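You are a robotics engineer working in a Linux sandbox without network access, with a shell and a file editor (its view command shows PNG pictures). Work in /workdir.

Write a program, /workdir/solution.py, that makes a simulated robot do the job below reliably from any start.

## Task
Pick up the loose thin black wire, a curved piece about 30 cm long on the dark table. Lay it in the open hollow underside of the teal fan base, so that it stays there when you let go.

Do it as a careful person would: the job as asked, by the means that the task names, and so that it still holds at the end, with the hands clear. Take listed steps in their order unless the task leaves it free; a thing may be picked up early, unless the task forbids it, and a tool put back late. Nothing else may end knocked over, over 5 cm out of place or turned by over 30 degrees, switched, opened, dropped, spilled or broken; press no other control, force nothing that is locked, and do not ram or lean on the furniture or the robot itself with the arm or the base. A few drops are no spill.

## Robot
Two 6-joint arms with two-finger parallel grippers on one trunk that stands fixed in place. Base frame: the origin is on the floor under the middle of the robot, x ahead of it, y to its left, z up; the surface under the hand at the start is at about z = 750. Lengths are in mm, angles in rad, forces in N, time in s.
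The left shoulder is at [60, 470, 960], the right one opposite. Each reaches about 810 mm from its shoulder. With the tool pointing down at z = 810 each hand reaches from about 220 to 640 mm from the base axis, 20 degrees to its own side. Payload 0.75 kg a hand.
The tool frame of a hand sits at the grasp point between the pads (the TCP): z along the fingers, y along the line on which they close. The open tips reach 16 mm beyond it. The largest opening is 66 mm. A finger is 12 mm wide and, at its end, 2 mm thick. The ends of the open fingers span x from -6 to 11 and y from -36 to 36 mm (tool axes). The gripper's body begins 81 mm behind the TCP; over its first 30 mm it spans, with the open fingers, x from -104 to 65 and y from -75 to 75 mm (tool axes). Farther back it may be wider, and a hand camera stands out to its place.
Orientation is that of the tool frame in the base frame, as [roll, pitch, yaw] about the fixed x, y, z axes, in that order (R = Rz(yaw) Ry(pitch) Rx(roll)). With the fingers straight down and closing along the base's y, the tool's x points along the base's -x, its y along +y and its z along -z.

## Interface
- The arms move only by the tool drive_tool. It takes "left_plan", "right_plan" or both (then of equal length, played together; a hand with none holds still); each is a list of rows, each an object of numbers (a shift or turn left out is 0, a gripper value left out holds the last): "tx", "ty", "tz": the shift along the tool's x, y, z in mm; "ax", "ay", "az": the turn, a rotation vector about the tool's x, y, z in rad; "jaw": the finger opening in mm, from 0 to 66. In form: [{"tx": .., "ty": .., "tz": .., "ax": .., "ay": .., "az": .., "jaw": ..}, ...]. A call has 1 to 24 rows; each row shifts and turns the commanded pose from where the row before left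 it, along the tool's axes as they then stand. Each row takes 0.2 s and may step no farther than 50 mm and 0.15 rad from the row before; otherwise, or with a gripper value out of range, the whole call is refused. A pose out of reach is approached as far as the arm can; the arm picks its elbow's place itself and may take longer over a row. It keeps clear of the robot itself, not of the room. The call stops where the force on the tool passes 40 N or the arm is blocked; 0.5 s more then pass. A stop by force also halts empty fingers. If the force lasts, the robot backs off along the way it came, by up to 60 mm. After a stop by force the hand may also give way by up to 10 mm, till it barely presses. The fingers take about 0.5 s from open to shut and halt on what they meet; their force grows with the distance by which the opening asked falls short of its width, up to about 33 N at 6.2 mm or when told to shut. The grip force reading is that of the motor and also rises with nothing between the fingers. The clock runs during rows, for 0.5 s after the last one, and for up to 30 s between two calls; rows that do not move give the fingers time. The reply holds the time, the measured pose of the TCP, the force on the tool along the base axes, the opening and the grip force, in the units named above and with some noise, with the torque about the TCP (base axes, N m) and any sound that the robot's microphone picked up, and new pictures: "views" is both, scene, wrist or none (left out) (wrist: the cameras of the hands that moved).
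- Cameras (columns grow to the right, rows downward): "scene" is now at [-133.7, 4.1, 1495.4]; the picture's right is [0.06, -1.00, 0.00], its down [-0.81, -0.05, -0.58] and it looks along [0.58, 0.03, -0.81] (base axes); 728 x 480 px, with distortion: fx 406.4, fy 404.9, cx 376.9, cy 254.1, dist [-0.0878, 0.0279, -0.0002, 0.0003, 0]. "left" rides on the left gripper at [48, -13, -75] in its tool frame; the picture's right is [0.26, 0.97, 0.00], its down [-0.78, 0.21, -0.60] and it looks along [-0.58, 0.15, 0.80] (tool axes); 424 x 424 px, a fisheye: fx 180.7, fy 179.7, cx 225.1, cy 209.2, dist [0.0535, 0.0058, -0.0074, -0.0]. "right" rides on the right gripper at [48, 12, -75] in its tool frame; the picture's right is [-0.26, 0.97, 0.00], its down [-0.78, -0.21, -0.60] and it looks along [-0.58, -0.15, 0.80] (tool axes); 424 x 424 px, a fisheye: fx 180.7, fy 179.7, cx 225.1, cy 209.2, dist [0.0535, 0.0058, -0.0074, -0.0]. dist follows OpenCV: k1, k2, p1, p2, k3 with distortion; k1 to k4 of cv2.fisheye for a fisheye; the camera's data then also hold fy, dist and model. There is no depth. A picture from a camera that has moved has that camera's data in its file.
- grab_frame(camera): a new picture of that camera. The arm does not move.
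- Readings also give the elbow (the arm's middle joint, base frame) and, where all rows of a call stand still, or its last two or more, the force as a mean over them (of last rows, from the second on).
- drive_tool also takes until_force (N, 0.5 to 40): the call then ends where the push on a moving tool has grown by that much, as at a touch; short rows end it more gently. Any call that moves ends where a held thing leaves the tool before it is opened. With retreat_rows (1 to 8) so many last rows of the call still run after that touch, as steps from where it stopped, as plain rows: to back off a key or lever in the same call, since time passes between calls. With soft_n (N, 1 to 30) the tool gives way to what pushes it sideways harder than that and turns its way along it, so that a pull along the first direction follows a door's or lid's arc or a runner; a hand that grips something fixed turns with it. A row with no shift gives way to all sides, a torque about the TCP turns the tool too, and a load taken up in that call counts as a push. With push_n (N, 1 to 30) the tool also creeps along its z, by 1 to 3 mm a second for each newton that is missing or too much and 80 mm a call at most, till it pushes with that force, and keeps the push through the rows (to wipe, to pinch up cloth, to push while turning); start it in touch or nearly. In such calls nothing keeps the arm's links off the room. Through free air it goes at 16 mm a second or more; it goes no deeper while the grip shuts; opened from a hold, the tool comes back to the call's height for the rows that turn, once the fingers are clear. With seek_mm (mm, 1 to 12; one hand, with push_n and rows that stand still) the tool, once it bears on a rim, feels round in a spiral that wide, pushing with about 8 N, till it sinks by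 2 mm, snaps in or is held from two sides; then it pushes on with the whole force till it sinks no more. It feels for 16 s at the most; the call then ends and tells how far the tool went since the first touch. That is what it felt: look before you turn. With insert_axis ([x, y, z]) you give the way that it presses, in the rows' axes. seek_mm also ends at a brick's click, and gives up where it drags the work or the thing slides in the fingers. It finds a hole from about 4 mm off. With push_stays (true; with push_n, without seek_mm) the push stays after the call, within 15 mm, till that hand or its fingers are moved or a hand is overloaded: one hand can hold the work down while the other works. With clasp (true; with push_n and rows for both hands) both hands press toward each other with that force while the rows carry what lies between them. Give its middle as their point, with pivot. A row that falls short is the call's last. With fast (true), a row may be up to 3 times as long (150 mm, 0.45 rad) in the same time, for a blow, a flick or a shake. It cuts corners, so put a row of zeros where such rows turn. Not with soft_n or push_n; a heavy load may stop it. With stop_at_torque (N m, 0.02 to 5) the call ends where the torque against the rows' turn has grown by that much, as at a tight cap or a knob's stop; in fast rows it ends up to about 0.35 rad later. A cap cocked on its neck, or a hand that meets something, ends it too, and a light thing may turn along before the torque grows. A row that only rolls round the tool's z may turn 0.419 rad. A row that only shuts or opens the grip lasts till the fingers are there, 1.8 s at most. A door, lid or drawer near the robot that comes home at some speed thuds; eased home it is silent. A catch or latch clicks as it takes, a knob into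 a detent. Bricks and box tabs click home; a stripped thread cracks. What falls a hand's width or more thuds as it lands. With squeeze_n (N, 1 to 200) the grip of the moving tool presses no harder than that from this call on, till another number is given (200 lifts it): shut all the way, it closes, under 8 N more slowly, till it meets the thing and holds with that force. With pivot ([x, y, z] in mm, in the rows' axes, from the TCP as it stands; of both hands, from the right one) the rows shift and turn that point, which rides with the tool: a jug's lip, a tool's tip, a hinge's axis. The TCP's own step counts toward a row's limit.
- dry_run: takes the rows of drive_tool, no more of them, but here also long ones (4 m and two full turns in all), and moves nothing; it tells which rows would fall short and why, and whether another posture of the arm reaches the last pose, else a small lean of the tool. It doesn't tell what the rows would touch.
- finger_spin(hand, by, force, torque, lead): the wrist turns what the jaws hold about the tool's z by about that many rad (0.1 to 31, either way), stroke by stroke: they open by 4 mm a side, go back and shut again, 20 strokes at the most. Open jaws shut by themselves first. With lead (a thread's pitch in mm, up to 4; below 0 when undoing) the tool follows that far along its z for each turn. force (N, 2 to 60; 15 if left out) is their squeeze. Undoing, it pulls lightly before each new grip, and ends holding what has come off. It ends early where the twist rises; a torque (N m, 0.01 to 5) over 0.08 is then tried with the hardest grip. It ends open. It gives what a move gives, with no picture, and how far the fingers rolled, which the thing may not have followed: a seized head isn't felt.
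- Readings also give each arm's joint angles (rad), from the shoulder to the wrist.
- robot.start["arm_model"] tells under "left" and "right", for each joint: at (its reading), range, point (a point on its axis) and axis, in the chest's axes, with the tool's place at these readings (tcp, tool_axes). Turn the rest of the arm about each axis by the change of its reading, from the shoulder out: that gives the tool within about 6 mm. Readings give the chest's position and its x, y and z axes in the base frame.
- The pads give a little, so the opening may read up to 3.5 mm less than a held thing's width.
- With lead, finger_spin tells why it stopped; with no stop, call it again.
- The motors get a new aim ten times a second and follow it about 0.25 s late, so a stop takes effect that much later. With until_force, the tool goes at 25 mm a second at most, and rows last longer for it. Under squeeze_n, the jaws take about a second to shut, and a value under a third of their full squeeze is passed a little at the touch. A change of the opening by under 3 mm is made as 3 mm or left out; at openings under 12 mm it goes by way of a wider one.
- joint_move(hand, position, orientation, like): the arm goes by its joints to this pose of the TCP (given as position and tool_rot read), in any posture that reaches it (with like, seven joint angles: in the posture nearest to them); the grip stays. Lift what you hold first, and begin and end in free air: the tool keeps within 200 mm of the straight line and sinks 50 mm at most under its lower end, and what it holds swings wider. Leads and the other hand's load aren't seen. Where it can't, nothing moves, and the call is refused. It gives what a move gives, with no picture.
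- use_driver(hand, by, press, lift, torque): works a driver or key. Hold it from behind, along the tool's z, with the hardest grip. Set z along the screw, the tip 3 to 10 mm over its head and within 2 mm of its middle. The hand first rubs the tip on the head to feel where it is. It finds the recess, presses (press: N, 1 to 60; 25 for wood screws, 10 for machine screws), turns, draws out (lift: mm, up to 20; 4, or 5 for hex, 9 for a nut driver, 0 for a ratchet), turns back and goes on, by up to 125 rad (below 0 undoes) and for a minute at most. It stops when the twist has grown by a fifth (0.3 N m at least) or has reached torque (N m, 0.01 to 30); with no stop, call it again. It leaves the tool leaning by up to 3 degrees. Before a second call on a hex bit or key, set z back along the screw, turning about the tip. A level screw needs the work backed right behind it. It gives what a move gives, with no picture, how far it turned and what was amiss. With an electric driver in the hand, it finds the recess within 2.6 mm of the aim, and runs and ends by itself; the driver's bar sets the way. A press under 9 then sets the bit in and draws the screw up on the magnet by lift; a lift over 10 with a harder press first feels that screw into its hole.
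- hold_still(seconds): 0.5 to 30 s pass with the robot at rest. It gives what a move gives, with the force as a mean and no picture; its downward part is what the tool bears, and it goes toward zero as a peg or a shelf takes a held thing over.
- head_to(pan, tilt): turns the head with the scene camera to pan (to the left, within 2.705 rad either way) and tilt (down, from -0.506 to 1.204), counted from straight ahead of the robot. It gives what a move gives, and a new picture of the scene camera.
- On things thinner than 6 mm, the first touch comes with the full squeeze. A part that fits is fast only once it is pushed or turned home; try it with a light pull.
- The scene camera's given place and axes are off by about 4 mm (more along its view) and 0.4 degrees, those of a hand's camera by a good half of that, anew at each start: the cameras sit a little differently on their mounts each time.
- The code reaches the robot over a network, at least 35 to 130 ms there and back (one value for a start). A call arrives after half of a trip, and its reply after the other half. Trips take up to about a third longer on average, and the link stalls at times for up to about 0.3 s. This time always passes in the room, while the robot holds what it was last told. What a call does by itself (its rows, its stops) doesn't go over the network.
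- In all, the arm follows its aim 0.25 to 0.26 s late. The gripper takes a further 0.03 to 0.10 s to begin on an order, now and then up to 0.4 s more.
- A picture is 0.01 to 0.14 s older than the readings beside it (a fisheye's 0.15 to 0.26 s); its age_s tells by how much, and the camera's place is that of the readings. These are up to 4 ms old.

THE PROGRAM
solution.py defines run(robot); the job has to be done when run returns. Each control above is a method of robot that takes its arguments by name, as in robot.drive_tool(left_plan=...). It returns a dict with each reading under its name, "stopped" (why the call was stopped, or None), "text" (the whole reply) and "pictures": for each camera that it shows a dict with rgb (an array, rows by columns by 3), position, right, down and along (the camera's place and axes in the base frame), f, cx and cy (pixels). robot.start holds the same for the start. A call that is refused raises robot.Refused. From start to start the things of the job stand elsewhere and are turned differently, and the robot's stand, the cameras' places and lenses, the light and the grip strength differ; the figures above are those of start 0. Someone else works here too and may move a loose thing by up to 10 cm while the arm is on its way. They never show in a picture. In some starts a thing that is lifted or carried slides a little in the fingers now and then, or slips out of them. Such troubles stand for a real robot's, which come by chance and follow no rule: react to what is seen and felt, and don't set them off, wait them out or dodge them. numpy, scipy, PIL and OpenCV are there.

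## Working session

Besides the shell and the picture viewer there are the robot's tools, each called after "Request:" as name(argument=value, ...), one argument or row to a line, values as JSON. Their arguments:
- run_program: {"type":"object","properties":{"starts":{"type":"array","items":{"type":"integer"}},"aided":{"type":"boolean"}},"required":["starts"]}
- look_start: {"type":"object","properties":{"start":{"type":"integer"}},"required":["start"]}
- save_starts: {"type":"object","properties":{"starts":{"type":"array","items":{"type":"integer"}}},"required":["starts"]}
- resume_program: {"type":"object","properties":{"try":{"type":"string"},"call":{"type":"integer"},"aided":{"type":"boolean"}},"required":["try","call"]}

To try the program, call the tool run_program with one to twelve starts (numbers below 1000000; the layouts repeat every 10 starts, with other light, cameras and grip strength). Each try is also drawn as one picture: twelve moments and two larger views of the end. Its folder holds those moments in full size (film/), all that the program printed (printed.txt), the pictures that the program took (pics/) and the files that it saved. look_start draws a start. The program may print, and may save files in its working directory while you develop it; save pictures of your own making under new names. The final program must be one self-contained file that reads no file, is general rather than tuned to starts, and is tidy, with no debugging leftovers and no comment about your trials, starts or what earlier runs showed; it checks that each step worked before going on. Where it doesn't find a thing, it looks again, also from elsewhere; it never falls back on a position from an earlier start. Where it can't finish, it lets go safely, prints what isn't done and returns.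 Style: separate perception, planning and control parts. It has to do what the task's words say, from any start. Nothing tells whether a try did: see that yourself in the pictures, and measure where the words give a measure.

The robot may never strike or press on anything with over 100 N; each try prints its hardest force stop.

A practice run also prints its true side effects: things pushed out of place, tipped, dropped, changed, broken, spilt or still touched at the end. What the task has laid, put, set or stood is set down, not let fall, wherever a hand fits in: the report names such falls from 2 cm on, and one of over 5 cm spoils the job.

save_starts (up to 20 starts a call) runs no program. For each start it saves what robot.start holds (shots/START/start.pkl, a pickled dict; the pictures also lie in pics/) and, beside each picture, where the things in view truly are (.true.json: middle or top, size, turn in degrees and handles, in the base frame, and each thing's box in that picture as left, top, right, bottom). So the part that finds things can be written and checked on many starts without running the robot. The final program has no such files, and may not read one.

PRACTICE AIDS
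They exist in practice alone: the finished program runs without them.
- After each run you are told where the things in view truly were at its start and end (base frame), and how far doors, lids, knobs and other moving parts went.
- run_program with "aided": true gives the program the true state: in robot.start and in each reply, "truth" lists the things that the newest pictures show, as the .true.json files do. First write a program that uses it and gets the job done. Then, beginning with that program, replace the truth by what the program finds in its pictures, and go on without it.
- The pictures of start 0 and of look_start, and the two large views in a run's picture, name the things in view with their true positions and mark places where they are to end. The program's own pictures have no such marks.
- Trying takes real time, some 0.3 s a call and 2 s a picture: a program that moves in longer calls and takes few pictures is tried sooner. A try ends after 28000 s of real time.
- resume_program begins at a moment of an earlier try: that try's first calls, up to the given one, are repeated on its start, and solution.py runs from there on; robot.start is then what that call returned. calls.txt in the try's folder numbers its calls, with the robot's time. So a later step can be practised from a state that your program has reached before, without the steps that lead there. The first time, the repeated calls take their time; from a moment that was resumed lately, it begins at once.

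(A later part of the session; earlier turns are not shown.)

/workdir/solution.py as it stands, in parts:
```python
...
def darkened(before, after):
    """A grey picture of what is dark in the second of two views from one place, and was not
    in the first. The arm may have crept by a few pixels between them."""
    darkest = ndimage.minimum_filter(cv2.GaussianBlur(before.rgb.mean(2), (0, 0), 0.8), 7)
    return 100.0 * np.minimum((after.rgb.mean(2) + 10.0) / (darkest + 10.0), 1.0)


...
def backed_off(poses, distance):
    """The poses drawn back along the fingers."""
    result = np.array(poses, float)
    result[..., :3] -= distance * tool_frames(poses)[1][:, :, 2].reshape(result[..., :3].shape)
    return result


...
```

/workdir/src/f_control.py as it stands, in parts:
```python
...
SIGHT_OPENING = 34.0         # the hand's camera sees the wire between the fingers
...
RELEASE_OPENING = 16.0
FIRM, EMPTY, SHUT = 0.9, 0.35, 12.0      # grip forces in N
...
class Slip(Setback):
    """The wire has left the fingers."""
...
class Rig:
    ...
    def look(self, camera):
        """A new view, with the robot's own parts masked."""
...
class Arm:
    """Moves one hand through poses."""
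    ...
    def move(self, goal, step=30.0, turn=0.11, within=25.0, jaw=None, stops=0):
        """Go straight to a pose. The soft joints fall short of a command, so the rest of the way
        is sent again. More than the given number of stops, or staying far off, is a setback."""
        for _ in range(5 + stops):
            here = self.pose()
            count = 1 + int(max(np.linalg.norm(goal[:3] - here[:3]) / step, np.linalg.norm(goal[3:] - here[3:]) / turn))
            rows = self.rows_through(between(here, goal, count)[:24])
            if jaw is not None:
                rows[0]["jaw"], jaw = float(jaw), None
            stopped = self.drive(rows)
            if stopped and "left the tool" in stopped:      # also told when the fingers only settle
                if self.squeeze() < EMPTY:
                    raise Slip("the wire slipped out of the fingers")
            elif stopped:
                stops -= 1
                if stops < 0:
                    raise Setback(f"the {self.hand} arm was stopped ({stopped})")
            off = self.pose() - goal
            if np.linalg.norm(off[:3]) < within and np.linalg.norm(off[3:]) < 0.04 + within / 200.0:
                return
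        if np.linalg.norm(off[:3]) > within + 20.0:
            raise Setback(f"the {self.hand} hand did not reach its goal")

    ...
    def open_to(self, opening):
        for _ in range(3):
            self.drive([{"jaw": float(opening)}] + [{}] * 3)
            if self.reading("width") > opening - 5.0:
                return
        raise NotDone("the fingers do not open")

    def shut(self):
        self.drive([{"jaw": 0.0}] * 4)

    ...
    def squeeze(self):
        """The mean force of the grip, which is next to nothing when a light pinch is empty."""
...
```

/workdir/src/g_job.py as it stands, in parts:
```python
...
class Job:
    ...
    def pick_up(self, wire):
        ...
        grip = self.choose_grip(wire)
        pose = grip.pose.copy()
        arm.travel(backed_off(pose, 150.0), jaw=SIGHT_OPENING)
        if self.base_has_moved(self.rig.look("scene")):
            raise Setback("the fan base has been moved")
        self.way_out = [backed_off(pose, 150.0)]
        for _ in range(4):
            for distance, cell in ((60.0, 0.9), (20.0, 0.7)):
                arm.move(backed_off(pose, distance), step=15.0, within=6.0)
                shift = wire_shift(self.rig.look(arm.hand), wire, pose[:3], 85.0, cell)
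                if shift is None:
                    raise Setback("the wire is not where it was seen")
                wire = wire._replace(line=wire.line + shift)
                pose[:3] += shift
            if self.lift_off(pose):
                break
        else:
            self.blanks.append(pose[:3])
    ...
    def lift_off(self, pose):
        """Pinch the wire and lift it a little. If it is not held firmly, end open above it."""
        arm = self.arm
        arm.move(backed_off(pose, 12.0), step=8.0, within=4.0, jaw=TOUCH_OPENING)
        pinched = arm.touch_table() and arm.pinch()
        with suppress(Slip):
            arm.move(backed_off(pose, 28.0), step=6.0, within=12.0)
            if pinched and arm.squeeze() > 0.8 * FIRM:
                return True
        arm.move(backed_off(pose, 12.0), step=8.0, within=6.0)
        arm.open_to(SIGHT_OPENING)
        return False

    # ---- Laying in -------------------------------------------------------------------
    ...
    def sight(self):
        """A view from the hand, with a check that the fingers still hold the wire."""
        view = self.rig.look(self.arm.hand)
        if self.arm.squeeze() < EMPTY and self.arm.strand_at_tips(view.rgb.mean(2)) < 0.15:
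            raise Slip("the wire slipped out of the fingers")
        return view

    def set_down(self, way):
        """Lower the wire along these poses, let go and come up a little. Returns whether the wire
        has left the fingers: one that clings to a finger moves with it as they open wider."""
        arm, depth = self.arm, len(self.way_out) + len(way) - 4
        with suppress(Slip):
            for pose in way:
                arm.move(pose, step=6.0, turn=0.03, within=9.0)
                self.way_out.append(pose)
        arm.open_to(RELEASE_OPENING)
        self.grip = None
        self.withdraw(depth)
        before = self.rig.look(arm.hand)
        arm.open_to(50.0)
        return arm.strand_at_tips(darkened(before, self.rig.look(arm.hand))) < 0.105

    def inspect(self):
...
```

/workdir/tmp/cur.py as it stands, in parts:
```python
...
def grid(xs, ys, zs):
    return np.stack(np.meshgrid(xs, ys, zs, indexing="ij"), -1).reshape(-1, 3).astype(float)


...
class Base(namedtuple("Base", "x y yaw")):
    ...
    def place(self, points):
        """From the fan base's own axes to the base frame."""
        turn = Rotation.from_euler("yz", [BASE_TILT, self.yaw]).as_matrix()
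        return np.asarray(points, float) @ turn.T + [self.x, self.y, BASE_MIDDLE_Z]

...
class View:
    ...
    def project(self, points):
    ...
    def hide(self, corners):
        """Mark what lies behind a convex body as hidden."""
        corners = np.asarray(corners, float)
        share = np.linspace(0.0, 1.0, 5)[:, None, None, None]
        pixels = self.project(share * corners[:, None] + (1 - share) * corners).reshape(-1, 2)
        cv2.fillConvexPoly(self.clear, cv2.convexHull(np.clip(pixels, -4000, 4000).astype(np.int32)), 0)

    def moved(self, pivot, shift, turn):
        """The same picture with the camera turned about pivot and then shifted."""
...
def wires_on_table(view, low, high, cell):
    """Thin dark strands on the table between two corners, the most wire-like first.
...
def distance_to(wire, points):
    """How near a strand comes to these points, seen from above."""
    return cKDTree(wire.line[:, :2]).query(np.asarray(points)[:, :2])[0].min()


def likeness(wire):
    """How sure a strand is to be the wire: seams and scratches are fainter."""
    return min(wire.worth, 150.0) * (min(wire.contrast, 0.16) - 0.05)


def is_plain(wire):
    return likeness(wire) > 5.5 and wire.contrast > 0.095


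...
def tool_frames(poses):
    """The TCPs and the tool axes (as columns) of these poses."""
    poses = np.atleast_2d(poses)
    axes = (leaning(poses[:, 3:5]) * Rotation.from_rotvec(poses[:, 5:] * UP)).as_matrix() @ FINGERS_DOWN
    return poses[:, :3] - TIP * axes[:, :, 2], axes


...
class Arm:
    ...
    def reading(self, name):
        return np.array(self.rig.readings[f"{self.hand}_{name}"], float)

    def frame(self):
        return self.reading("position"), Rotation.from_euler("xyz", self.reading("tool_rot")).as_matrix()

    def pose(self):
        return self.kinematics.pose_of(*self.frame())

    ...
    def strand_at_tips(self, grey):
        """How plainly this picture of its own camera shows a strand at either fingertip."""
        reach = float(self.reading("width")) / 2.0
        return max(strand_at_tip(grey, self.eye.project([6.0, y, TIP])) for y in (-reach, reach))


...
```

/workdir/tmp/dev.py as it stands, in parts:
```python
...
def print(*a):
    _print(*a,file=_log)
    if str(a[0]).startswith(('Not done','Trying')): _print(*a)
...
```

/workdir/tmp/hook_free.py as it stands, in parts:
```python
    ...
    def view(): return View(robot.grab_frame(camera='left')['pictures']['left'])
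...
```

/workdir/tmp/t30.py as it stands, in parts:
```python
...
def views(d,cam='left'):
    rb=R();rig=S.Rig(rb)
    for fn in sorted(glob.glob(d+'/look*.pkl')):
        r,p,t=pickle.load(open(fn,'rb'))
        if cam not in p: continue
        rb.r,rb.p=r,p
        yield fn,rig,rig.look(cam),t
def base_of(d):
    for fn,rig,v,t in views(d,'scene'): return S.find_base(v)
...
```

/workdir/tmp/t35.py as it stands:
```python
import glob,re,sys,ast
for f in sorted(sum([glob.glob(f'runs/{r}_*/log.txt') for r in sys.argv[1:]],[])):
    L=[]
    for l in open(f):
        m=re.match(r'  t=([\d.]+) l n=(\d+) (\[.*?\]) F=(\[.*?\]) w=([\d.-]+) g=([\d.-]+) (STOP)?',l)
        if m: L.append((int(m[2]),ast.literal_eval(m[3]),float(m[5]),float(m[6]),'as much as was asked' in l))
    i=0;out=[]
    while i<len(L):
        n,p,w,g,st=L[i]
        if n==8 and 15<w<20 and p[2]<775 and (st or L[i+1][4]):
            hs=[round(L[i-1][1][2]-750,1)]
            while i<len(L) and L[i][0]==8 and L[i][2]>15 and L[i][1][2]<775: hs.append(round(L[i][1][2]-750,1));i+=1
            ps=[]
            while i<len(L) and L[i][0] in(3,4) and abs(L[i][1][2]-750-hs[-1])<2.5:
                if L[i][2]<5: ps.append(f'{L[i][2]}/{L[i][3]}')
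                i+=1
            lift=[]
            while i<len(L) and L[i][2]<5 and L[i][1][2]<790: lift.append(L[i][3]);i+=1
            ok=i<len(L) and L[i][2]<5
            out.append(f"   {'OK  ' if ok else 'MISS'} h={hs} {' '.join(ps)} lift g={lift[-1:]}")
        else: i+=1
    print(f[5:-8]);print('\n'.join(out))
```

View /workdir/tmp/m.png

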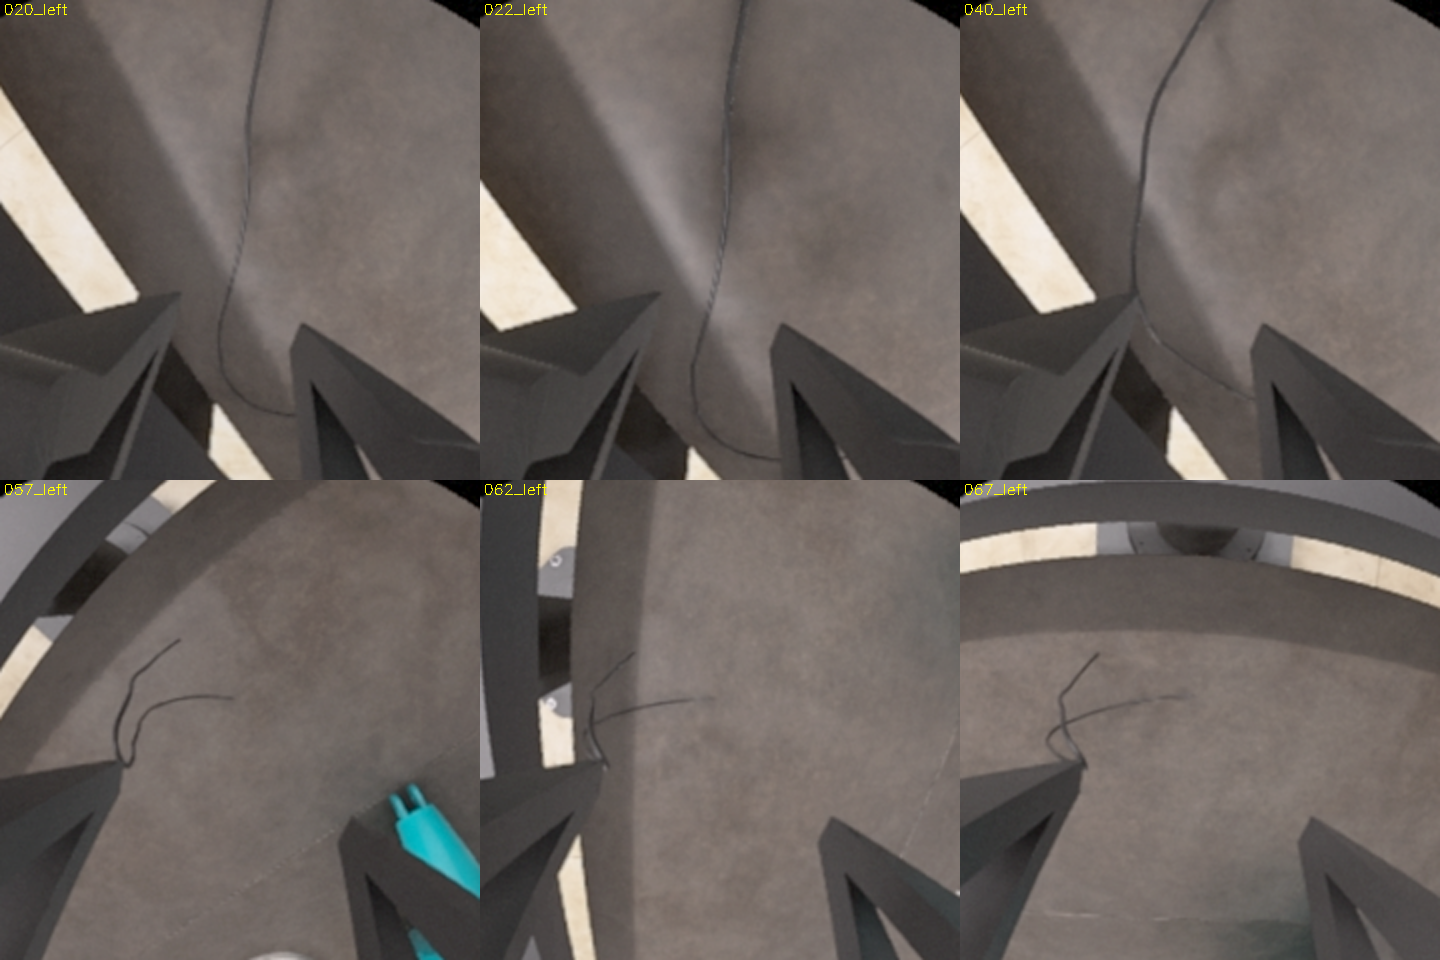

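```bash
cd /workdir; export OMP_NUM_THREADS=1 OPENBLAS_NUM_THREADS=1; cat src/[a-g]_*.py > tmp/cur.py; cat > tmp/t36.py <<'E'
import sys;sys.path.insert(0,'tmp')
from t30 import *
R_={}
for d in sorted(sum([glob.glob(f'runs/{r}_start*') for r in sys.argv[1:]],[])):
    for fn,rig,v,t in views(d):
        arm=rig.arms['left'];tip=arm.pose()[:3];w=float(arm.reading('width'))
        if tip[2]<860: continue
        tcp,axes=arm.frame();arm.eye=v.moved(tcp,-tcp,axes.T)
        wire=[x for x in t or [] if x['name']=='black wire']
        up=bool(wire) and wire[0]['top_z']>tip[2]-25
        R_.setdefault(('hanging' if up else 'empty','closed' if w<5 else 'open'),[]).append((round(arm.strand_at_tips(v.rgb.mean(2)),3),fn[5:-4]))
for k,L in R_.items():
    L.sort();print(k,len(L),np.percentile([l[0] for l in L],[0,5,25,50,75,95,100]).round(3));print('   ',L[:9] if k[0]=='hanging' else L[-9:])
E
python3 tmp/t36.py 017 018 019 020 021 023 027 028 030
```

```text
('empty', 'open') 520 [0.022 0.029 0.048 0.089 0.117 0.155 0.191]
    [(np.float64(0.163), '018_start73/look15'), (np.float64(0.169), '018_start79/look26'), (np.float64(0.17), '020_start72/look11'), (np.float64(0.172), '018_start73/look18'), (np.float64(0.185), '018_start72/look14'), (np.float64(0.186), '023_start35/look11'), (np.float64(0.188), '018_start72/look11'), (np.float64(0.19), '018_start72/look17'), (np.float64(0.191), '030_start112/look11')]
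('hanging', 'closed') 147 [0.007 0.134 0.196 0.2   0.2   0.2   0.2  ]
    [(np.float64(0.007), '027_start100/look08'), (np.float64(0.042), '027_start10/look08'), (np.float64(0.068), '018_start77/look08'), (np.float64(0.072), '027_start14/look09'), (np.float64(0.097), '027_start10/look09'), (np.float64(0.106), '027_start54/look10'), (np.float64(0.108), '028_start100/look09'), (np.float64(0.131), '023_start35/look09'), (np.float64(0.14), '027_start104/look09')]
('empty', 'closed') 25 [0.04  0.045 0.057 0.093 0.109 0.148 0.177]
    [(np.float64(0.101), '019_start82/look02'), (np.float64(0.106), '019_start86/look03'), (np.float64(0.109), '019_start81/look03'), (np.float64(0.111), '019_start82/look03'), (np.float64(0.111), '021_start91/look08'), (np.float64(0.114), '019_start87/look03'), (np.float64(0.118), '021_start93/look08'), (np.float64(0.156), '021_start98/look08'), (np.float64(0.177), '019_start88/look02')]
('hanging', 'open') 29 [0.064 0.074 0.122 0.167 0.195 0.2   0.2  ]
    [(np.float64(0.064), '030_start100/look68'), (np.float64(0.066), '030_start100/look26'), (np.float64(0.085), '030_start100/look54'), (np.float64(0.088), '030_start100/look37'), (np.float64(0.098), '030_start100/look23'), (np.float64(0.099), '030_start100/look43'), (np.float64(0.102), '030_start100/look34'), (np.float64(0.122), '030_start100/look55'), (np.float64(0.124), '030_start100/look67')]
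```

```bash
cd /workdir; export OMP_NUM_THREADS=1 OPENBLAS_NUM_THREADS=1; cat > tmp/t37.py <<'E'
import sys;sys.path.insert(0,'tmp')
from t30 import *
from multiprocessing import Pool
def one(d):
    base=base_of(d);out=[]
    if base is None: return out
    for fn,rig,v,t in views(d,'scene'):
        arm=rig.arms['left'];tip=arm.pose()[:3]
        if np.linalg.norm(tip[:2]-[360,494])>80: continue
        wire=[x for x in t or [] if x['name']=='black wire']
        on=bool(wire) and wire[0]['centre'][2]<757
        if not on and not fn.endswith(sorted(glob.glob(d+'/look*.pkl'))[-1][-10:]): continue
        if fn.endswith('look01.pkl'): continue
        for part in (S.TRAY,S.NECK): v.hide(base.place(part))
        W=S.wires_on_table(v,*S.TABLE_CORNERS,1.8)
        if on: W=[w for w in W if S.distance_to(w,[wire[0]['centre']])<90]
        w=max(W,key=S.likeness) if W else None
        out.append((on,fn[5:-4],(round(S.likeness(w),1),round(w.contrast,3),round(w.worth),S.is_plain(w),w.line.mean(0)[:2].round().tolist()) if w else (0,0,0,False,None)))
    return out
if __name__=='__main__':
    L=sum(Pool(4).map(one,sorted(sum([glob.glob(f'runs/{r}_start*') for r in sys.argv[1:]],[]))),[])
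    for on in (True,False):
        M=sorted([(l[2],l[1]) for l in L if l[0]==on],key=lambda m:m[0][0])
        print('on table' if on else 'absent',len(M),'plain',sum(m[0][3] for m in M))
        for m in (M[:16] if on else M[-10:]): print('   ',m[1],*m[0])
E
nproc; python3 tmp/t37.py 018 019 020 021 023 027 028 030
```

```text
1
on table 106 plain 84
    021_start93/look14 0 0 0 False None
    021_start93/look29 0 0 0 False None
    021_start93/look30 0 0 0 False None
    021_start93/look31 0 0 0 False None
    021_start93/look09 0.3 0.083 9 False [234.0, 286.0]
    021_start93/look12 0.8 0.08 26 False [234.0, 295.0]
    021_start93/look28 0.8 0.1 15 False [234.0, 225.0]
    021_start93/look13 2.2 0.112 35 False [236.0, 264.0]
    021_start93/look15 2.7 0.101 54 False [235.0, 299.0]
    021_start96/look09 2.7 0.093 64 False [255.0, 231.0]
    021_start92/look09 2.8 0.074 118 False [309.0, 188.0]
    021_start96/look20 2.9 0.083 88 False [271.0, 247.0]
    021_start96/look11 3.4 0.093 78 False [256.0, 230.0]
    021_start96/look25 3.4 0.105 62 False [276.0, 279.0]
    027_start20/look02 4.0 0.077 147 False [269.0, 309.0]
    028_start20/look02 4.0 0.077 147 False [269.0, 309.0]
absent 52 plain 2
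    018_start71/look19 1.8 0.113 29 False [234.0, -116.0]
    018_start78/look13 1.8 0.2 17 False [717.0, -621.0]
    021_start92/look24 1.9 0.237 17 False [238.0, -232.0]
    027_start74/look14 1.9 0.211 17 False [685.0, -652.0]
    027_start10/look14 2.0 0.094 45 False [687.0, 672.0]
    023_start35/look14 2.2 0.197 20 False [681.0, -659.0]
    023_start41/look14 2.4 0.097 51 False [241.0, 206.0]
    021_start91/look59 4.7 0.107 82 False [235.0, 275.0]
    023_start32/look15 6.1 0.1 120 True [235.0, 283.0]
    020_start72/look15 14.1 0.243 128 True [237.0, -23.0]
```

```bash
cd /workdir; grep -H "left the tool" runs/0[123]*/log.txt | sed -E 's/runs\///; s/\/log.txt//; s/F=\[[^]]*\]//; s/STOP.*//' | cut -c1-130 | tail -40; python3 - <<'E'
p='src/f_control.py';s=open(p).read()
s=s.replace('''                if self.squeeze() < EMPTY:
                    raise Slip("the wire slipped out of the fingers")
''','''                squeeze = self.squeeze()
                if squeeze < EMPTY or squeeze > SHUT and self.tips_look_bare():
                    raise Slip("the wire slipped out of the fingers")
''')
s=s.rstrip('\n')+'''

    def tips_look_bare(self):
        return self.strand_at_tips(self.rig.look(self.hand).rgb.mean(2)) < 0.15

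    def wire_clings(self):
        """Whether the wire hangs on one of the slightly open fingers: it then moves with that
        finger as they open wider."""
        before = self.rig.look(self.hand)
        self.open_to(50.0)
        return self.strand_at_tips(darkened(before, self.rig.look(self.hand))) > 0.105


'''
open(p,'w').write(s)
p='src/g_job.py';s=open(p).read()
s=s.replace('''                arm.move(backed_off(pose, distance), step=15.0, within=6.0)
''','''                arm.move(backed_off(pose, distance), step=15.0, within=6.0, jaw=SIGHT_OPENING)
''')
s=s.replace('''"""Pinch the wire and lift it a little. If it is not held firmly, end open above it."""''','''"""Pinch the wire and lift it a little. If it is not held firmly, put it down again and
        end open above it."""''')
s=s.replace('''        arm.open_to(SIGHT_OPENING)
        return False
''','''        arm.open_to(RELEASE_OPENING)
        arm.move(backed_off(pose, 60.0), step=15.0, within=6.0)
        if not arm.wire_clings():
            return False
        arm.shut()
        return True
''')
s=s.replace('''        view = self.rig.look(self.arm.hand)
        if self.arm.squeeze() < EMPTY and self.arm.strand_at_tips(view.rgb.mean(2)) < 0.15:
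            raise Slip("the wire slipped out of the fingers")
        return view
''','''        if self.arm.squeeze() < EMPTY and self.arm.tips_look_bare():
            raise Slip("the wire slipped out of the fingers")
        return self.rig.look(self.arm.hand)
''')
s=s.replace('''Returns whether the wire
        has left the fingers: one that clings to a finger moves with it as they open wider."""''','''Returns whether the wire
        has left the fingers."""''')
s=s.replace('''        before = self.rig.look(arm.hand)
        arm.open_to(50.0)
        return arm.strand_at_tips(darkened(before, self.rig.look(arm.hand))) < 0.105
''','''        return not arm.wire_clings()
''')
open(p,'w').write(s)
E
sh tmp/build.sh; cat >> solution.py <<'E'
# forced failed pinches: a full squeeze that is then reported as a miss, three times
_pinch=Arm.pinch;_c=[0]
def _forced(self):
    _c[0]+=1
    if _c[0]>3: return _pinch(self)
    self.shut();print('FORCED',self.reading('width'),self.reading('grip_force'));return False
Arm.pinch=_forced
E
```

```text
013_start11:  t=279.3 l n=5 [333.55, 106.07, 751.2, 0.0, -0.0, -0.28]  w=1.7 g=3.7 
016_start62:  t=171.1 l n=5 [274.67, 196.81, 749.6, -0.0, 0.01, 0.38]  w=1.8 g=0.1 
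016_start62:  t=305.4 l n=5 [271.9, 209.9, 749.1, 0.0, 0.0, -0.8]  w=2.4 g=1.7 
016_start66:  t=32.0 l n=6 [251.71, 226.22, 759.5, 0.01, -0.01, 0.98]  w=1.4 g=2.8 
016_start66:SETBACK the left arm was stopped (stopped in row 4 (left hand): the held thing left the tool; the commanded pose is no
016_start66:  t=138.9 l n=5 [253.7, 206.38, 749.3, 0.01, -0.01, 0.41]  w=1.7 g=2.0 
016_start67:  t=115.1 l n=5 [260.57, 266.72, 751.5, -0.0, 0.0, -2.93]  w=2.0 g=0.0 
017_start60:  t=138.3 l n=5 [245.54, 249.96, 758.48, 0.25, 0.32, -2.18]  w=1.2 g=2.3 
017_start67:  t=99.0 l n=5 [257.22, 278.2, 761.11, 0.02, -0.02, 1.03]  w=1.2 g=2.5 
018_start78:  t=76.0 l n=9 [453.13, 115.05, 1089.71, -0.49, 0.21, -1.43]  w=1.5 g=2.5 
021_start97:  t=150.3 l n=4 [261.27, 263.21, 752.0, 0.01, -0.01, -0.07]  w=1.9 g=9.6 
027_start44:  t=70.8 l n=19 [385.91, 286.18, 1107.46, -0.19, 0.15, 0.72]  w=1.4 g=3.1 
```

Request:
run_program(
  starts=[100,101,102,103,105,107,108,109],
  aided=true,
)

```text
start 100: the program ran to its end; ended at 230 s after 179 calls; force stops 0; side effects: none; picture: runs/031_start100/film.png
truly, at the start (base frame, mm): black wire middle [250.0, 233.0, 751.0]; fan base middle [562.0, 151.0, 785.0], turned -7.0 degrees
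truly, at the end (base frame, mm): black wire middle [658.0, 119.0, 783.0]; fan base middle [562.0, 151.0, 785.0], turned -7.0 degrees; pliers middle [321.0, 642.0, 758.0], turned 0.0 degrees; insulating tape middle [490.0, 610.0, 759.0], turned -90.0 degrees; yellow screwdriver middle [574.0, -418.0, 758.0], turned -51.0 degrees; capacitor middle [619.0, -442.0, 761.0], turned -14.0 degrees; paint brush middle [560.0, 705.0, 757.0], turned 7.0 degrees
truly, parts that move: low key slides from 0 (shut) to 6 (open) mm: -0 at the start, -0 to -0 on the way, -0 at the end; off key slides from 0 (shut) to 6 (open) mm: -0 at the start, -0 to -0 on the way, -0 at the end; medium key slides from 0 (shut) to 6 (open) mm: -0 at the start, -0 to -0 on the way, -0 at the end; high key slides from 0 (shut) to 6 (open) mm: -0 at the start, -0 to -0 on the way, -0 at the end
Trying again: the fingers get no hold of the wire.

start 101: the program ran to its end; ended at 172 s after 129 calls; force stops 0; side effects: none; picture: runs/031_start101/film.png
truly, at the start (base frame, mm): black wire middle [300.0, 183.0, 751.0]; fan base middle [535.0, 103.0, 785.0], turned 172.0 degrees; speed switch middle [449.0, 119.0, 789.0], turned 172.0 degrees
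truly, at the end (base frame, mm): black wire middle [447.0, 109.0, 776.0]; fan base middle [535.0, 103.0, 785.0], turned 172.0 degrees; pliers middle [371.0, 592.0, 758.0], turned 0.0 degrees; insulating tape middle [540.0, 560.0, 759.0], turned -90.0 degrees; yellow screwdriver middle [624.0, -468.0, 758.0], turned -51.0 degrees; paint brush middle [610.0, 655.0, 757.0], turned 7.0 degrees; capacitor middle [669.0, -492.0, 761.0], turned -14.0 degrees
truly, parts that move: low key slides from 0 (shut) to 6 (open) mm: -0 at the start, -0 to -0 on the way, -0 at the end; medium key slides from 0 (shut) to 6 (open) mm: -0 at the start, -0 to -0 on the way, -0 at the end; off key slides from 0 (shut) to 6 (open) mm: -0 at the start, -0 to -0 on the way, -0 at the end; high key slides from 0 (shut) to 6 (open) mm: -0 at the start, -0 to -0 on the way, -0 at the end

start 102: the program ran to its end; ended at 144 s after 119 calls; force stops 0; side effects: none; picture: runs/031_start102/film.png
truly, at the start (base frame, mm): black wire middle [300.0, 233.0, 751.0]; fan base middle [474.0, 188.0, 785.0], turned -176.0 degrees; yellow screwdriver middle [624.0, -418.0, 758.0], turned -51.0 degrees; capacitor middle [669.0, -442.0, 761.0], turned -14.0 degrees; speed switch middle [387.0, 186.0, 789.0], turned -176.0 degrees
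truly, at the end (base frame, mm): black wire middle [396.0, 190.0, 793.0]; fan base middle [474.0, 188.0, 785.0], turned -176.0 degrees; yellow screwdriver middle [624.0, -418.0, 758.0], turned -51.0 degrees; pliers middle [371.0, 642.0, 758.0], turned 0.0 degrees; insulating tape middle [540.0, 610.0, 759.0], turned -90.0 degrees; capacitor middle [669.0, -442.0, 761.0], turned -14.0 degrees; high key middle [398.0, 215.0, 770.0], slid to -0.0 (shut 0.0, open 6.0); speed switch middle [387.0, 186.0, 789.0], turned -176.0 degrees; medium key middle [400.0, 196.0, 770.0], slid to -0.0 (shut 0.0, open 6.0)
truly, parts that move: medium key slides from 0 (shut) to 6 (open) mm: -0 at the start, -0 to -0 on the way, -0 at the end; high key slides from 0 (shut) to 6 (open) mm: -0 at the start, -0 to -0 on the way, -0 at the end

start 103: the program ran to its end; ended at 147 s after 121 calls; force stops 0; side effects: none; picture: runs/031_start103/film.png
truly, at the start (base frame, mm): black wire middle [300.0, 183.0, 751.0]; fan base middle [547.0, 141.0, 785.0], turned -176.0 degrees; speed switch middle [460.0, 138.0, 789.0], turned -176.0 degrees
truly, at the end (base frame, mm): black wire middle [457.0, 149.0, 780.0]; fan base middle [547.0, 141.0, 785.0], turned -176.0 degrees; pliers middle [371.0, 592.0, 758.0], turned 0.0 degrees; insulating tape middle [540.0, 560.0, 759.0], turned -90.0 degrees; yellow screwdriver middle [624.0, -468.0, 758.0], turned -51.0 degrees; paint brush middle [610.0, 655.0, 757.0], turned 7.0 degrees; capacitor middle [669.0, -492.0, 761.0], turned -14.0 degrees
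truly, parts that move: low key slides from 0 (shut) to 6 (open) mm: -0 at the start, -0 to -0 on the way, -0 at the end; medium key slides from 0 (shut) to 6 (open) mm: -0 at the start, -0 to -0 on the way, -0 at the end; off key slides from 0 (shut) to 6 (open) mm: -0 at the start, -0 to -0 on the way, -0 at the end; high key slides from 0 (shut) to 6 (open) mm: -0 at the start, -0 to -0 on the way, -0 at the end

start 105: the program ran to its end; ended at 218 s after 166 calls; force stops 0; side effects: none; picture: runs/031_start105/film.png
truly, at the start (base frame, mm): black wire middle [250.0, 233.0, 751.0]; fan base middle [481.0, 188.0, 785.0], turned 166.0 degrees; speed switch middle [397.0, 212.0, 789.0], turned 166.0 degrees; pliers middle [321.0, 642.0, 758.0], turned 0.0 degrees; insulating tape middle [490.0, 610.0, 759.0], turned -90.0 degrees; front cover middle [628.0, -94.0, 765.0], turned -74.0 degrees
truly, at the end (base frame, mm): black wire middle [414.0, 194.0, 794.0]; fan base middle [481.0, 188.0, 785.0], turned 166.0 degrees; pliers middle [321.0, 642.0, 758.0], turned 0.0 degrees; insulating tape middle [490.0, 610.0, 759.0], turned -90.0 degrees; yellow screwdriver middle [574.0, -418.0, 758.0], turned -51.0 degrees; high key middle [417.0, 236.0, 770.0], slid to -0.0 (shut 0.0, open 6.0); speed switch middle [397.0, 212.0, 789.0], turned 166.0 degrees; capacitor middle [619.0, -442.0, 761.0], turned -14.0 degrees; medium key middle [412.0, 218.0, 770.0], slid to -0.0 (shut 0.0, open 6.0); low key middle [408.0, 200.0, 770.0], slid to -0.0 (shut 0.0, open 6.0); paint brush middle [560.0, 705.0, 757.0], turned 7.0 degrees
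truly, parts that move: high key slides from 0 (shut) to 6 (open) mm: -0 at the start, -0 to -0 on the way, -0 at the end; low key slides from 0 (shut) to 6 (open) mm: -0 at the start, -0 to -0 on the way, -0 at the end; medium key slides from 0 (shut) to 6 (open) mm: -0 at the start, -0 to -0 on the way, -0 at the end
Trying again: the fingers get no hold of the wire.

start 107: the program ran to its end; ended at 248 s after 222 calls; force stops 0; side effects: none; picture: runs/031_start107/film.png
truly, at the start (base frame, mm): black wire middle [250.0, 183.0, 751.0]; fan base middle [428.0, 46.0, 785.0], turned 83.0 degrees; speed switch middle [442.0, 132.0, 789.0], turned 83.0 degrees
truly, at the end (base frame, mm): black wire middle [451.0, 161.0, 768.0]; fan base middle [428.0, 46.0, 785.0], turned 83.0 degrees; pliers middle [321.0, 592.0, 758.0], turned 0.0 degrees; insulating tape middle [490.0, 560.0, 759.0], turned -90.0 degrees; yellow screwdriver middle [574.0, -468.0, 758.0], turned -51.0 degrees; capacitor middle [619.0, -492.0, 761.0], turned -14.0 degrees; paint brush middle [560.0, 655.0, 757.0], turned 7.0 degrees
truly, parts that move: off key slides from 0 (shut) to 6 (open) mm: -0 at the start, -0 to -0 on the way, -0 at the end
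Trying again: the wire is not where it was seen.

start 108: the program ran to its end; ended at 149 s after 120 calls; force stops 0; side effects: none; picture: runs/031_start108/film.png
truly, at the start (base frame, mm): black wire middle [250.0, 283.0, 751.0]; fan base middle [473.0, 180.0, 785.0], turned -89.0 degrees; yellow screwdriver middle [574.0, -368.0, 758.0], turned -51.0 degrees; capacitor middle [619.0, -392.0, 761.0], turned -14.0 degrees; guard nut middle [703.0, -475.0, 757.0], turned -90.0 degrees; rear guard middle [704.0, -637.0, 815.0], turned -90.0 degrees; bottom plate middle [721.0, -592.0, 798.0], turned -83.0 degrees; front guard middle [704.0, -637.0, 786.0], turned -90.0 degrees
truly, at the end (base frame, mm): black wire middle [454.0, 93.0, 784.0]; fan base middle [473.0, 180.0, 785.0], turned -89.0 degrees; yellow screwdriver middle [574.0, -368.0, 758.0], turned -51.0 degrees; capacitor middle [619.0, -392.0, 761.0], turned -14.0 degrees; pliers middle [321.0, 692.0, 758.0], turned 0.0 degrees; insulating tape middle [490.0, 660.0, 759.0], turned -90.0 degrees; guard nut middle [703.0, -475.0, 757.0], turned -90.0 degrees; rear guard middle [704.0, -637.0, 815.0], turned -90.0 degrees; bottom plate middle [721.0, -592.0, 798.0], turned -83.0 degrees; front guard middle [704.0, -637.0, 786.0], turned -90.0 degrees
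truly, parts that move: medium key slides from 0 (shut) to 6 (open) mm: -0 at the start, -0 to -0 on the way, -0 at the end; low key slides from 0 (shut) to 6 (open) mm: -0 at the start, -0 to -0 on the way, -0 at the end; off key slides from 0 (shut) to 6 (open) mm: -0 at the start, -0 to -0 on the way, -0 at the end; high key slides from 0 (shut) to 6 (open) mm: -0 at the start, -0 to -0 on the way, -0 at the end; crank wheel turns from 0 (shut) to 360 (open) degrees: 0 at the start, 0 to 0 on the way, 0 at the end

start 109: the program ran to its end; ended at 145 s after 120 calls; force stops 0; side effects: none; picture: runs/031_start109/film.png
truly, at the start (base frame, mm): black wire middle [250.0, 283.0, 751.0]; fan base middle [516.0, 193.0, 785.0], turned 3.0 degrees; yellow screwdriver middle [574.0, -368.0, 758.0], turned -51.0 degrees; capacitor middle [619.0, -392.0, 761.0], turned -14.0 degrees; capacitor lead middle [679.0, -404.0, 755.0]; capacitor lead middle [678.0, -386.0, 755.0]; guard nut middle [703.0, -475.0, 757.0], turned -90.0 degrees; rear guard middle [704.0, -637.0, 815.0], turned -90.0 degrees; bottom plate middle [721.0, -592.0, 798.0], turned -83.0 degrees; front guard middle [704.0, -637.0, 786.0], turned -90.0 degrees
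truly, at the end (base frame, mm): black wire middle [611.0, 179.0, 774.0]; fan base middle [516.0, 193.0, 785.0], turned 3.0 degrees; yellow screwdriver middle [574.0, -368.0, 758.0], turned -51.0 degrees; capacitor middle [619.0, -392.0, 761.0], turned -14.0 degrees; pliers middle [321.0, 692.0, 758.0], turned 0.0 degrees; insulating tape middle [490.0, 660.0, 759.0], turned -90.0 degrees; guard nut middle [703.0, -475.0, 757.0], turned -90.0 degrees; rear guard middle [704.0, -637.0, 815.0], turned -90.0 degrees; bottom plate middle [721.0, -592.0, 798.0], turned -83.0 degrees; front guard middle [704.0, -637.0, 786.0], turned -90.0 degrees; white motor lead middle [700.0, -284.0, 762.0]
truly, parts that move: high key slides from 0 (shut) to 6 (open) mm: -0 at the start, -0 to -0 on the way, -0 at the end; off key slides from 0 (shut) to 6 (open) mm: -0 at the start, -0 to -0 on the way, -0 at the end; low key slides from 0 (shut) to 6 (open) mm: -0 at the start, -0 to -0 on the way, -0 at the end; medium key slides from 0 (shut) to 6 (open) mm: -0 at the start, -0 to -0 on the way, -0 at the end
```

```bash
cd /workdir; for d in runs/031_*; do echo "== $d: $(awk '/^TRUE look/{top=$(NF-5)} /^FORCED/{printf "F "} /^CHECK tips/{printf "[%s top=%s] ",$3,top} /^Trying/{printf "RETRY "}' $d/log.txt)"; done; python3 tmp/t35.py 031 | awk '/^0/{n=$1;next}{print n,$0}'
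```

```text
== runs/031_start100: F [0.003 top=2.0] F [0.043 top=3.0] F [0.018 top=3.0] [0.008 top=3.0] RETRY [0.007 top=78.0] 
== runs/031_start101: F [0.014 top=6.0] F [0.006 top=4.0] F [0.03 top=5.0] [0.031 top=67.0] 
== runs/031_start102: F [0.003 top=2.0] F [0.012 top=2.0] F [0.018 top=2.0] [0.032 top=67.0] 
== runs/031_start103: F [0.016 top=2.0] F [0.007 top=2.0] F [0.001 top=2.0] [0.03 top=58.0] 
== runs/031_start105: F [0.028 top=2.0] F [0.085 top=2.0] F [0.024 top=3.0] [0.068 top=3.0] RETRY [0.068 top=80.0] 
== runs/031_start107: F [0.005 top=2.0] F [0.037 top=3.0] F [0.022 top=3.0] RETRY [0.008 top=3.0] [0.013 top=3.0] [0.01 top=52.0] 
== runs/031_start108: F [0.029 top=2.0] F [0.022 top=2.0] F [0.002 top=2.0] [0.014 top=69.0] 
== runs/031_start109: F [0.018 top=5.0] F [0.075 top=5.0] F [0.096 top=5.0] [0.086 top=51.0] 
031_start100    MISS h=[9.9, 4.5, 4.5] 0.0/23.2 lift g=[23.2]
031_start100    MISS h=[9.5, 4.4, 4.4] 0.0/25.6 lift g=[26.1]
031_start100    MISS h=[10.7, 4.5, 4.6] 0.0/25.9 lift g=[25.5]
031_start100    MISS h=[10.9, 7.9, 7.5] 2.1/0.1 2.1/0.1 2.1/0.1 2.1/0.1 0.6/0.0 lift g=[0.0]
031_start100    OK   h=[11.0, 0.7] 1.5/1.3 lift g=[1.7]
031_start101    MISS h=[11.3, 0.7] 0.0/19.0 lift g=[19.1]
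031_start101    MISS h=[12.2, 0.4] 0.0/22.5 lift g=[21.9]
031_start101    MISS h=[12.0, 0.3] 0.0/21.7 lift g=[22.4]
031_start101    OK   h=[11.7, 0.5] 1.9/0.0 1.5/0.6 1.5/0.4 1.1/2.6 lift g=[2.5]
031_start102    MISS h=[11.8, -0.6] 0.0/26.4 lift g=[25.8]
031_start102    MISS h=[11.7, -0.6] 0.0/26.3 lift g=[25.9]
031_start102    MISS h=[11.4, -0.8] 0.0/22.8 lift g=[23.0]
031_start102    OK   h=[12.3, -0.7] 1.4/1.9 lift g=[1.0]
031_start103    MISS h=[11.6, 0.4] 0.0/23.2 lift g=[23.5]
031_start103    MISS h=[12.8, 0.3] 0.0/23.4 lift g=[23.6]
031_start103    MISS h=[11.7, 0.6] 0.0/26.6 lift g=[25.8]
031_start103    OK   h=[12.4, 0.4] 1.4/2.5 lift g=[2.1]
031_start105    MISS h=[11.0, -1.7] 0.0/18.4 lift g=[17.9]
031_start105    MISS h=[12.0, -1.7] 0.0/20.3 lift g=[19.8]
031_start105    MISS h=[12.6, -1.6] 0.0/19.9 lift g=[20.1]
031_start105    MISS h=[12.3, -1.5] 1.7/0.2 1.7/1.0 lift g=[0.5]
031_start105    OK   h=[12.7, -1.2] 1.4/1.3 lift g=[1.5]
031_start107    MISS h=[10.6, 8.2, 8.3] 0.0/25.3 lift g=[25.4]
031_start107    MISS h=[12.9, 8.1, 8.2] 0.0/25.4 lift g=[25.4]
031_start107    MISS h=[11.0, 8.2, 8.3] 0.0/25.5 lift g=[25.7]
031_start107    MISS h=[10.0, 7.7, 7.8] 2.0/0.1 2.0/0.0 2.0/0.0 2.0/0.1 2.0/0.1 2.2/0.2 0.7/0.0 lift g=[0.1]
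031_start107    MISS h=[11.2, 7.1, 7.0] 1.1/0.2 2.2/0.0 0.4/0.1 lift g=[0.1]
031_start107    OK   h=[11.2, 1.5] 1.5/1.5 lift g=[1.0]
031_start108    MISS h=[11.0, -0.6] 0.0/26.2 lift g=[26.4]
031_start108    MISS h=[11.8, -0.6] 0.0/23.5 lift g=[22.9]
031_start108    MISS h=[11.2, -0.8] 0.0/26.3 lift g=[26.4]
031_start108    OK   h=[12.2, -0.5] 1.6/1.1 lift g=[0.6]
031_start109    MISS h=[11.4, 0.7] 0.0/23.5 lift g=[23.2]
031_start109    MISS h=[10.8, 0.6] 0.0/23.5 lift g=[22.7]
031_start109    MISS h=[10.4, 0.9] 0.0/23.2 lift g=[23.2]
031_start109    OK   h=[11.3, 0.7] 1.6/1.2 lift g=[1.1]
```

```bash
cd /workdir; for s in 100 107; do grep -v "^TRUE" runs/031_start$s/log.txt | sed -n 5,17p | sed -E 's/ \(left hand\).*//' | cut -c1-150; grep GRIP runs/031_start$s/log.txt | cut -c1-110; done; echo; grep -h -B2 "as much as was asked" runs/031_start10[1238]/log.txt | sed -E 's/ \(left hand\).*//' | cut -c1-150 | awk 'NR%16<4' | head -16; grep -h "as much as" runs/031_start107/log.txt | head -1 | cut -c100-700
```

```text
  t=24.1 l n=4 [244.87, 259.28, 994.51, 0.02, -0.03, 0.71] F=[1.1, -0.7, -9.3] w=66.0 g=0.0  
  t=26.9 l n=11 [324.46, 202.14, 1020.4, -0.02, 0.02, -0.63] F=[-11.2, 11.1, -7.4] w=66.0 g=0.1  
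  t=28.5 l n=5 [330.91, 199.0, 899.7, -0.01, 0.01, -0.64] F=[1.2, -2.2, 5.9] w=66.0 g=0.0  
GRIP [ 2.3660e+02  2.4813e+02  7.5000e+02  2.4000e-01  3.2000e-01 -2.2100e+00] (np.float64(195.54059881610178), -1) {1: 25.0, -1: np.float64(0.0)}
  t=30.9 l n=4 [327.82, 200.92, 987.91, 0.02, -0.02, -0.64] F=[-0.8, -0.5, -8.8] w=66.0 g=0.2  
  t=34.2 l n=13 [275.05, 293.75, 1016.29, 0.22, 0.34, -2.21] F=[12.6, -7.2, 2.7] w=33.9 g=0.0  
  t=35.8 l n=5 [270.58, 292.52, 895.86, 0.22, 0.33, -2.21] F=[1.9, -0.6, 7.2] w=33.9 g=0.1  
  t=37.9 l n=7 [251.1, 265.59, 807.29, 0.24, 0.33, -2.21] F=[4.7, 0.1, 6.7] w=33.9 g=0.0  
  t=39.3 l n=3 [243.22, 253.71, 767.95, 0.24, 0.32, -2.2] F=[4.4, -1.3, 6.4] w=33.9 g=0.2  
  t=40.9 l n=1 [240.04, 251.63, 759.86, 0.24, 0.32, -2.21] F=[3.3, -0.9, 7.5] w=18.0 g=0.0  
  t=42.1 l n=8 [238.92, 251.35, 754.46, 0.24, 0.32, -2.2] F=[3.9, -3.2, -1.4] w=17.7 g=0.0 STOP stopped in row 4
  t=43.4 l n=8 [238.71, 250.19, 754.48, 0.24, 0.32, -2.21] F=[0.1, -3.5, 0.0] w=18.3 g=1.4 STOP stopped in row 3
  t=45.0 l n=4 [237.94, 251.49, 754.77, 0.25, 0.32, -2.21] F=[-1.2, -1.5, 0.3] w=0.0 g=23.2  
GRIP [ 2.3660e+02  2.4813e+02  7.5000e+02  2.4000e-01  3.2000e-01 -2.2100e+00] (np.float64(195.54059881610178)
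GRIP [252.53 261.43 750.     0.     0.    -2.29] (np.float64(206.16900785721978), -1) {1: 25.0, -1: np.float64
GRIP [ 2.4064e+02  2.2082e+02  7.5000e+02  1.6000e-01  3.7000e-01 -1.9900e+00] (np.float64(219.27250777818642), -1) {1: np.float64(0.9696002108735904)
  t=23.9 l n=4 [309.04, 216.77, 993.01, 0.02, -0.02, -0.79] F=[1.5, -0.7, -6.8] w=66.0 g=0.1  
  t=26.4 l n=10 [267.1, 272.71, 1015.74, 0.15, 0.39, -2.0] F=[10.2, -6.7, 2.0] w=34.1 g=0.1  
  t=28.0 l n=5 [264.38, 275.33, 895.3, 0.15, 0.38, -2.0] F=[1.4, 1.8, 5.6] w=34.1 g=0.0  
  t=30.1 l n=7 [250.48, 242.48, 804.65, 0.17, 0.36, -1.99] F=[0.8, 2.5, 6.0] w=34.1 g=0.1  
  t=31.4 l n=3 [254.05, 234.69, 766.85, 0.17, 0.36, -1.99] F=[-7.2, 6.7, 5.0] w=34.1 g=0.0  
  t=32.6 l n=2 [258.52, 231.48, 760.58, 0.17, 0.37, -2.0] F=[-7.9, 4.7, 6.2] w=18.0 g=0.0  
  t=33.8 l n=8 [259.65, 230.86, 758.18, 0.16, 0.37, -1.99] F=[-3.4, 0.8, 0.3] w=18.0 g=0.0 STOP stopped in row 3
  t=34.8 l n=8 [259.73, 230.88, 758.28, 0.17, 0.37, -1.99] F=[-2.9, 0.2, 0.1] w=18.0 g=0.6 STOP stopped in row 2
  t=36.3 l n=4 [259.82, 232.04, 758.16, 0.17, 0.36, -2.0] F=[-6.3, 3.8, 1.1] w=0.0 g=25.3  
FORCED 0.0 25.3
  t=37.7 l n=4 [261.59, 237.8, 768.26, 0.17, 0.36, -1.99] F=[4.9, -4.5, -10.5] w=0.0 g=25.9  
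  t=38.7 l n=2 [263.1, 231.3, 768.58, 0.15, 0.37, -1.99] F=[-2.5, 2.6, 3.4] w=0.0 g=25.9  
GRIP [ 2.4064e+02  2.2082e+02  7.5000e+02  1.6000e-01  3.7000e-01 -1.9900e+00] (np.float64(219.27250777818642)
GRIP [257.28 264.29 750.     0.     0.     0.94] (np.float64(278.15375447614025), 1) {1: np.float64(0.57376274

TRUE look 6 left [300.0, 183.0, 751.0] local [244, -47, 1] [[200, -192, 1], [200, -192, 1], [268, 36, 1], [188, 41, 1]] 2.0 base [535.0, 103.0, 785.0]
  t=33.5 l n=1 [280.25, 189.47, 761.3, -0.0, 0.0, 0.96] F=[2.5, -2.4, 6.0] w=17.9 g=0.0  
  t=35.3 l n=8 [280.05, 189.67, 750.7, -0.0, 0.0, 0.96] F=[0.7, -1.6, 2.1] w=18.6 g=1.5 STOP stopped in row 6
--
TRUE look 6 left [300.0, 233.0, 751.0] local [170, -57, 1] [[97, -190, 1], [97, -190, 1], [211, 18, 1], [134, 40, 1]] 2.0 base [474.0, 188.0, 785.0] -
  t=28.9 l n=1 [266.68, 213.21, 761.8, 0.0, -0.0, -2.03] F=[4.2, -2.6, 6.5] w=18.0 g=0.0  
  t=30.7 l n=8 [266.32, 212.79, 749.4, -0.0, 0.0, -2.03] F=[3.2, -4.2, 3.8] w=17.4 g=0.1 STOP stopped in row 6
--
TRUE look 6 left [300.0, 183.0, 751.0] local [243, -59, 1] [[170, -192, 1], [170, -192, 1], [284, 16, 1], [207, 38, 1]] 2.0 base [547.0, 141.0, 785.0]
  t=32.8 l n=2 [282.42, 185.68, 761.6, 0.01, 0.0, -2.15] F=[2.1, -3.5, 6.4] w=17.9 g=0.1  
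  t=34.5 l n=8 [282.74, 185.76, 750.4, 0.0, 0.0, -2.15] F=[0.6, -0.4, 1.9] w=17.5 g=0.0 STOP stopped in row 6
--
TRUE look 6 left [250.0, 283.0, 751.0] local [-107, -221, 1] [[-244, -155, 1], [-244, -155, 1], [-29, -258, 1], [-12, -180, 1]] 2.0 base [473.0, 180.0
  t=30.0 l n=1 [251.87, 315.05, 761.0, -0.0, 0.0, -2.23] F=[4.2, -2.9, 7.1] w=18.0 g=0.1  
  t=31.9 l n=8 [251.69, 315.47, 749.4, -0.01, 0.0, -2.23] F=[0.6, -0.7, 1.2] w=17.6 g=0.1 STOP stopped in row 6
pped in row 3 (left hand): the force on the tool changed by as much as was asked; the commanded pose now lies on the row's line, as far along as the tool got 
```

```bash
cd /workdir; export OMP_NUM_THREADS=1 OPENBLAS_NUM_THREADS=1; cat src/[a-g]_*.py > tmp/cur.py; cat > tmp/t38.py <<'E'
"""Hand views at 20 mm with the place where the fingertips then came down (as read)."""
import sys,re,ast;sys.path.insert(0,'tmp')
from t30 import *
tiles=[]
for d in sys.argv[1:]:
    touches=[]
    for l in open(d+'/log.txt'):
        m=re.match(r'  t=([\d.]+) l n=8 (\[.*?\])',l)
        if m and 'as much as' in l: touches.append((float(m[1]),np.array(ast.literal_eval(m[2]))))
    for fn,rig,v,t in views(d):
        arm=rig.arms['left'];tip=arm.pose()[:3];now=rig.readings['time_s']
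        nxt=[p for tt,p in touches if 0<tt-now<6]
        if tip[2]>780 or not nxt: continue
        p=nxt[0];tcp,ax=S.tool_frames(p);ax=ax[0];c=p[:3].copy()
        lo=c-[45,45,0];plan=S.grid([0],np.arange(45,-45,-.3),[0])[None]+S.grid(np.arange(45,-45,-.3),[0],[0])[:,None]+[c[0],c[1],751]
        im=cv2.remap(v.rgb,v.project(plan).astype(np.float32),None,cv2.INTER_CUBIC).clip(0,255);im=(255*(im/255)**.6).astype(np.uint8)[...,::-1].copy()
        px=lambda P:tuple(np.round((45-(P-c)[[1,0]])/.3).astype(int).tolist())
        for s in(-1,1): cv2.line(im,px(c+ax@[-6,s*10,0]),px(c+ax@[9,s*10,0]),(0,0,255),2)
        cv2.putText(im,f'{fn[9:-4]} h={p[2]-750:.1f}',(2,14),0,.5,(0,255,255),1);tiles.append(im[:300,:300])
while len(tiles)%6: tiles.append(np.zeros_like(tiles[0]))
cv2.imwrite('tmp/m.png',np.vstack([np.hstack(tiles[i:i+6]) for i in range(0,len(tiles),6)]))
E
python3 tmp/t38.py runs/031_start100 runs/031_start107 runs/028_start94 runs/030_start100
```

```text
(no output)
```

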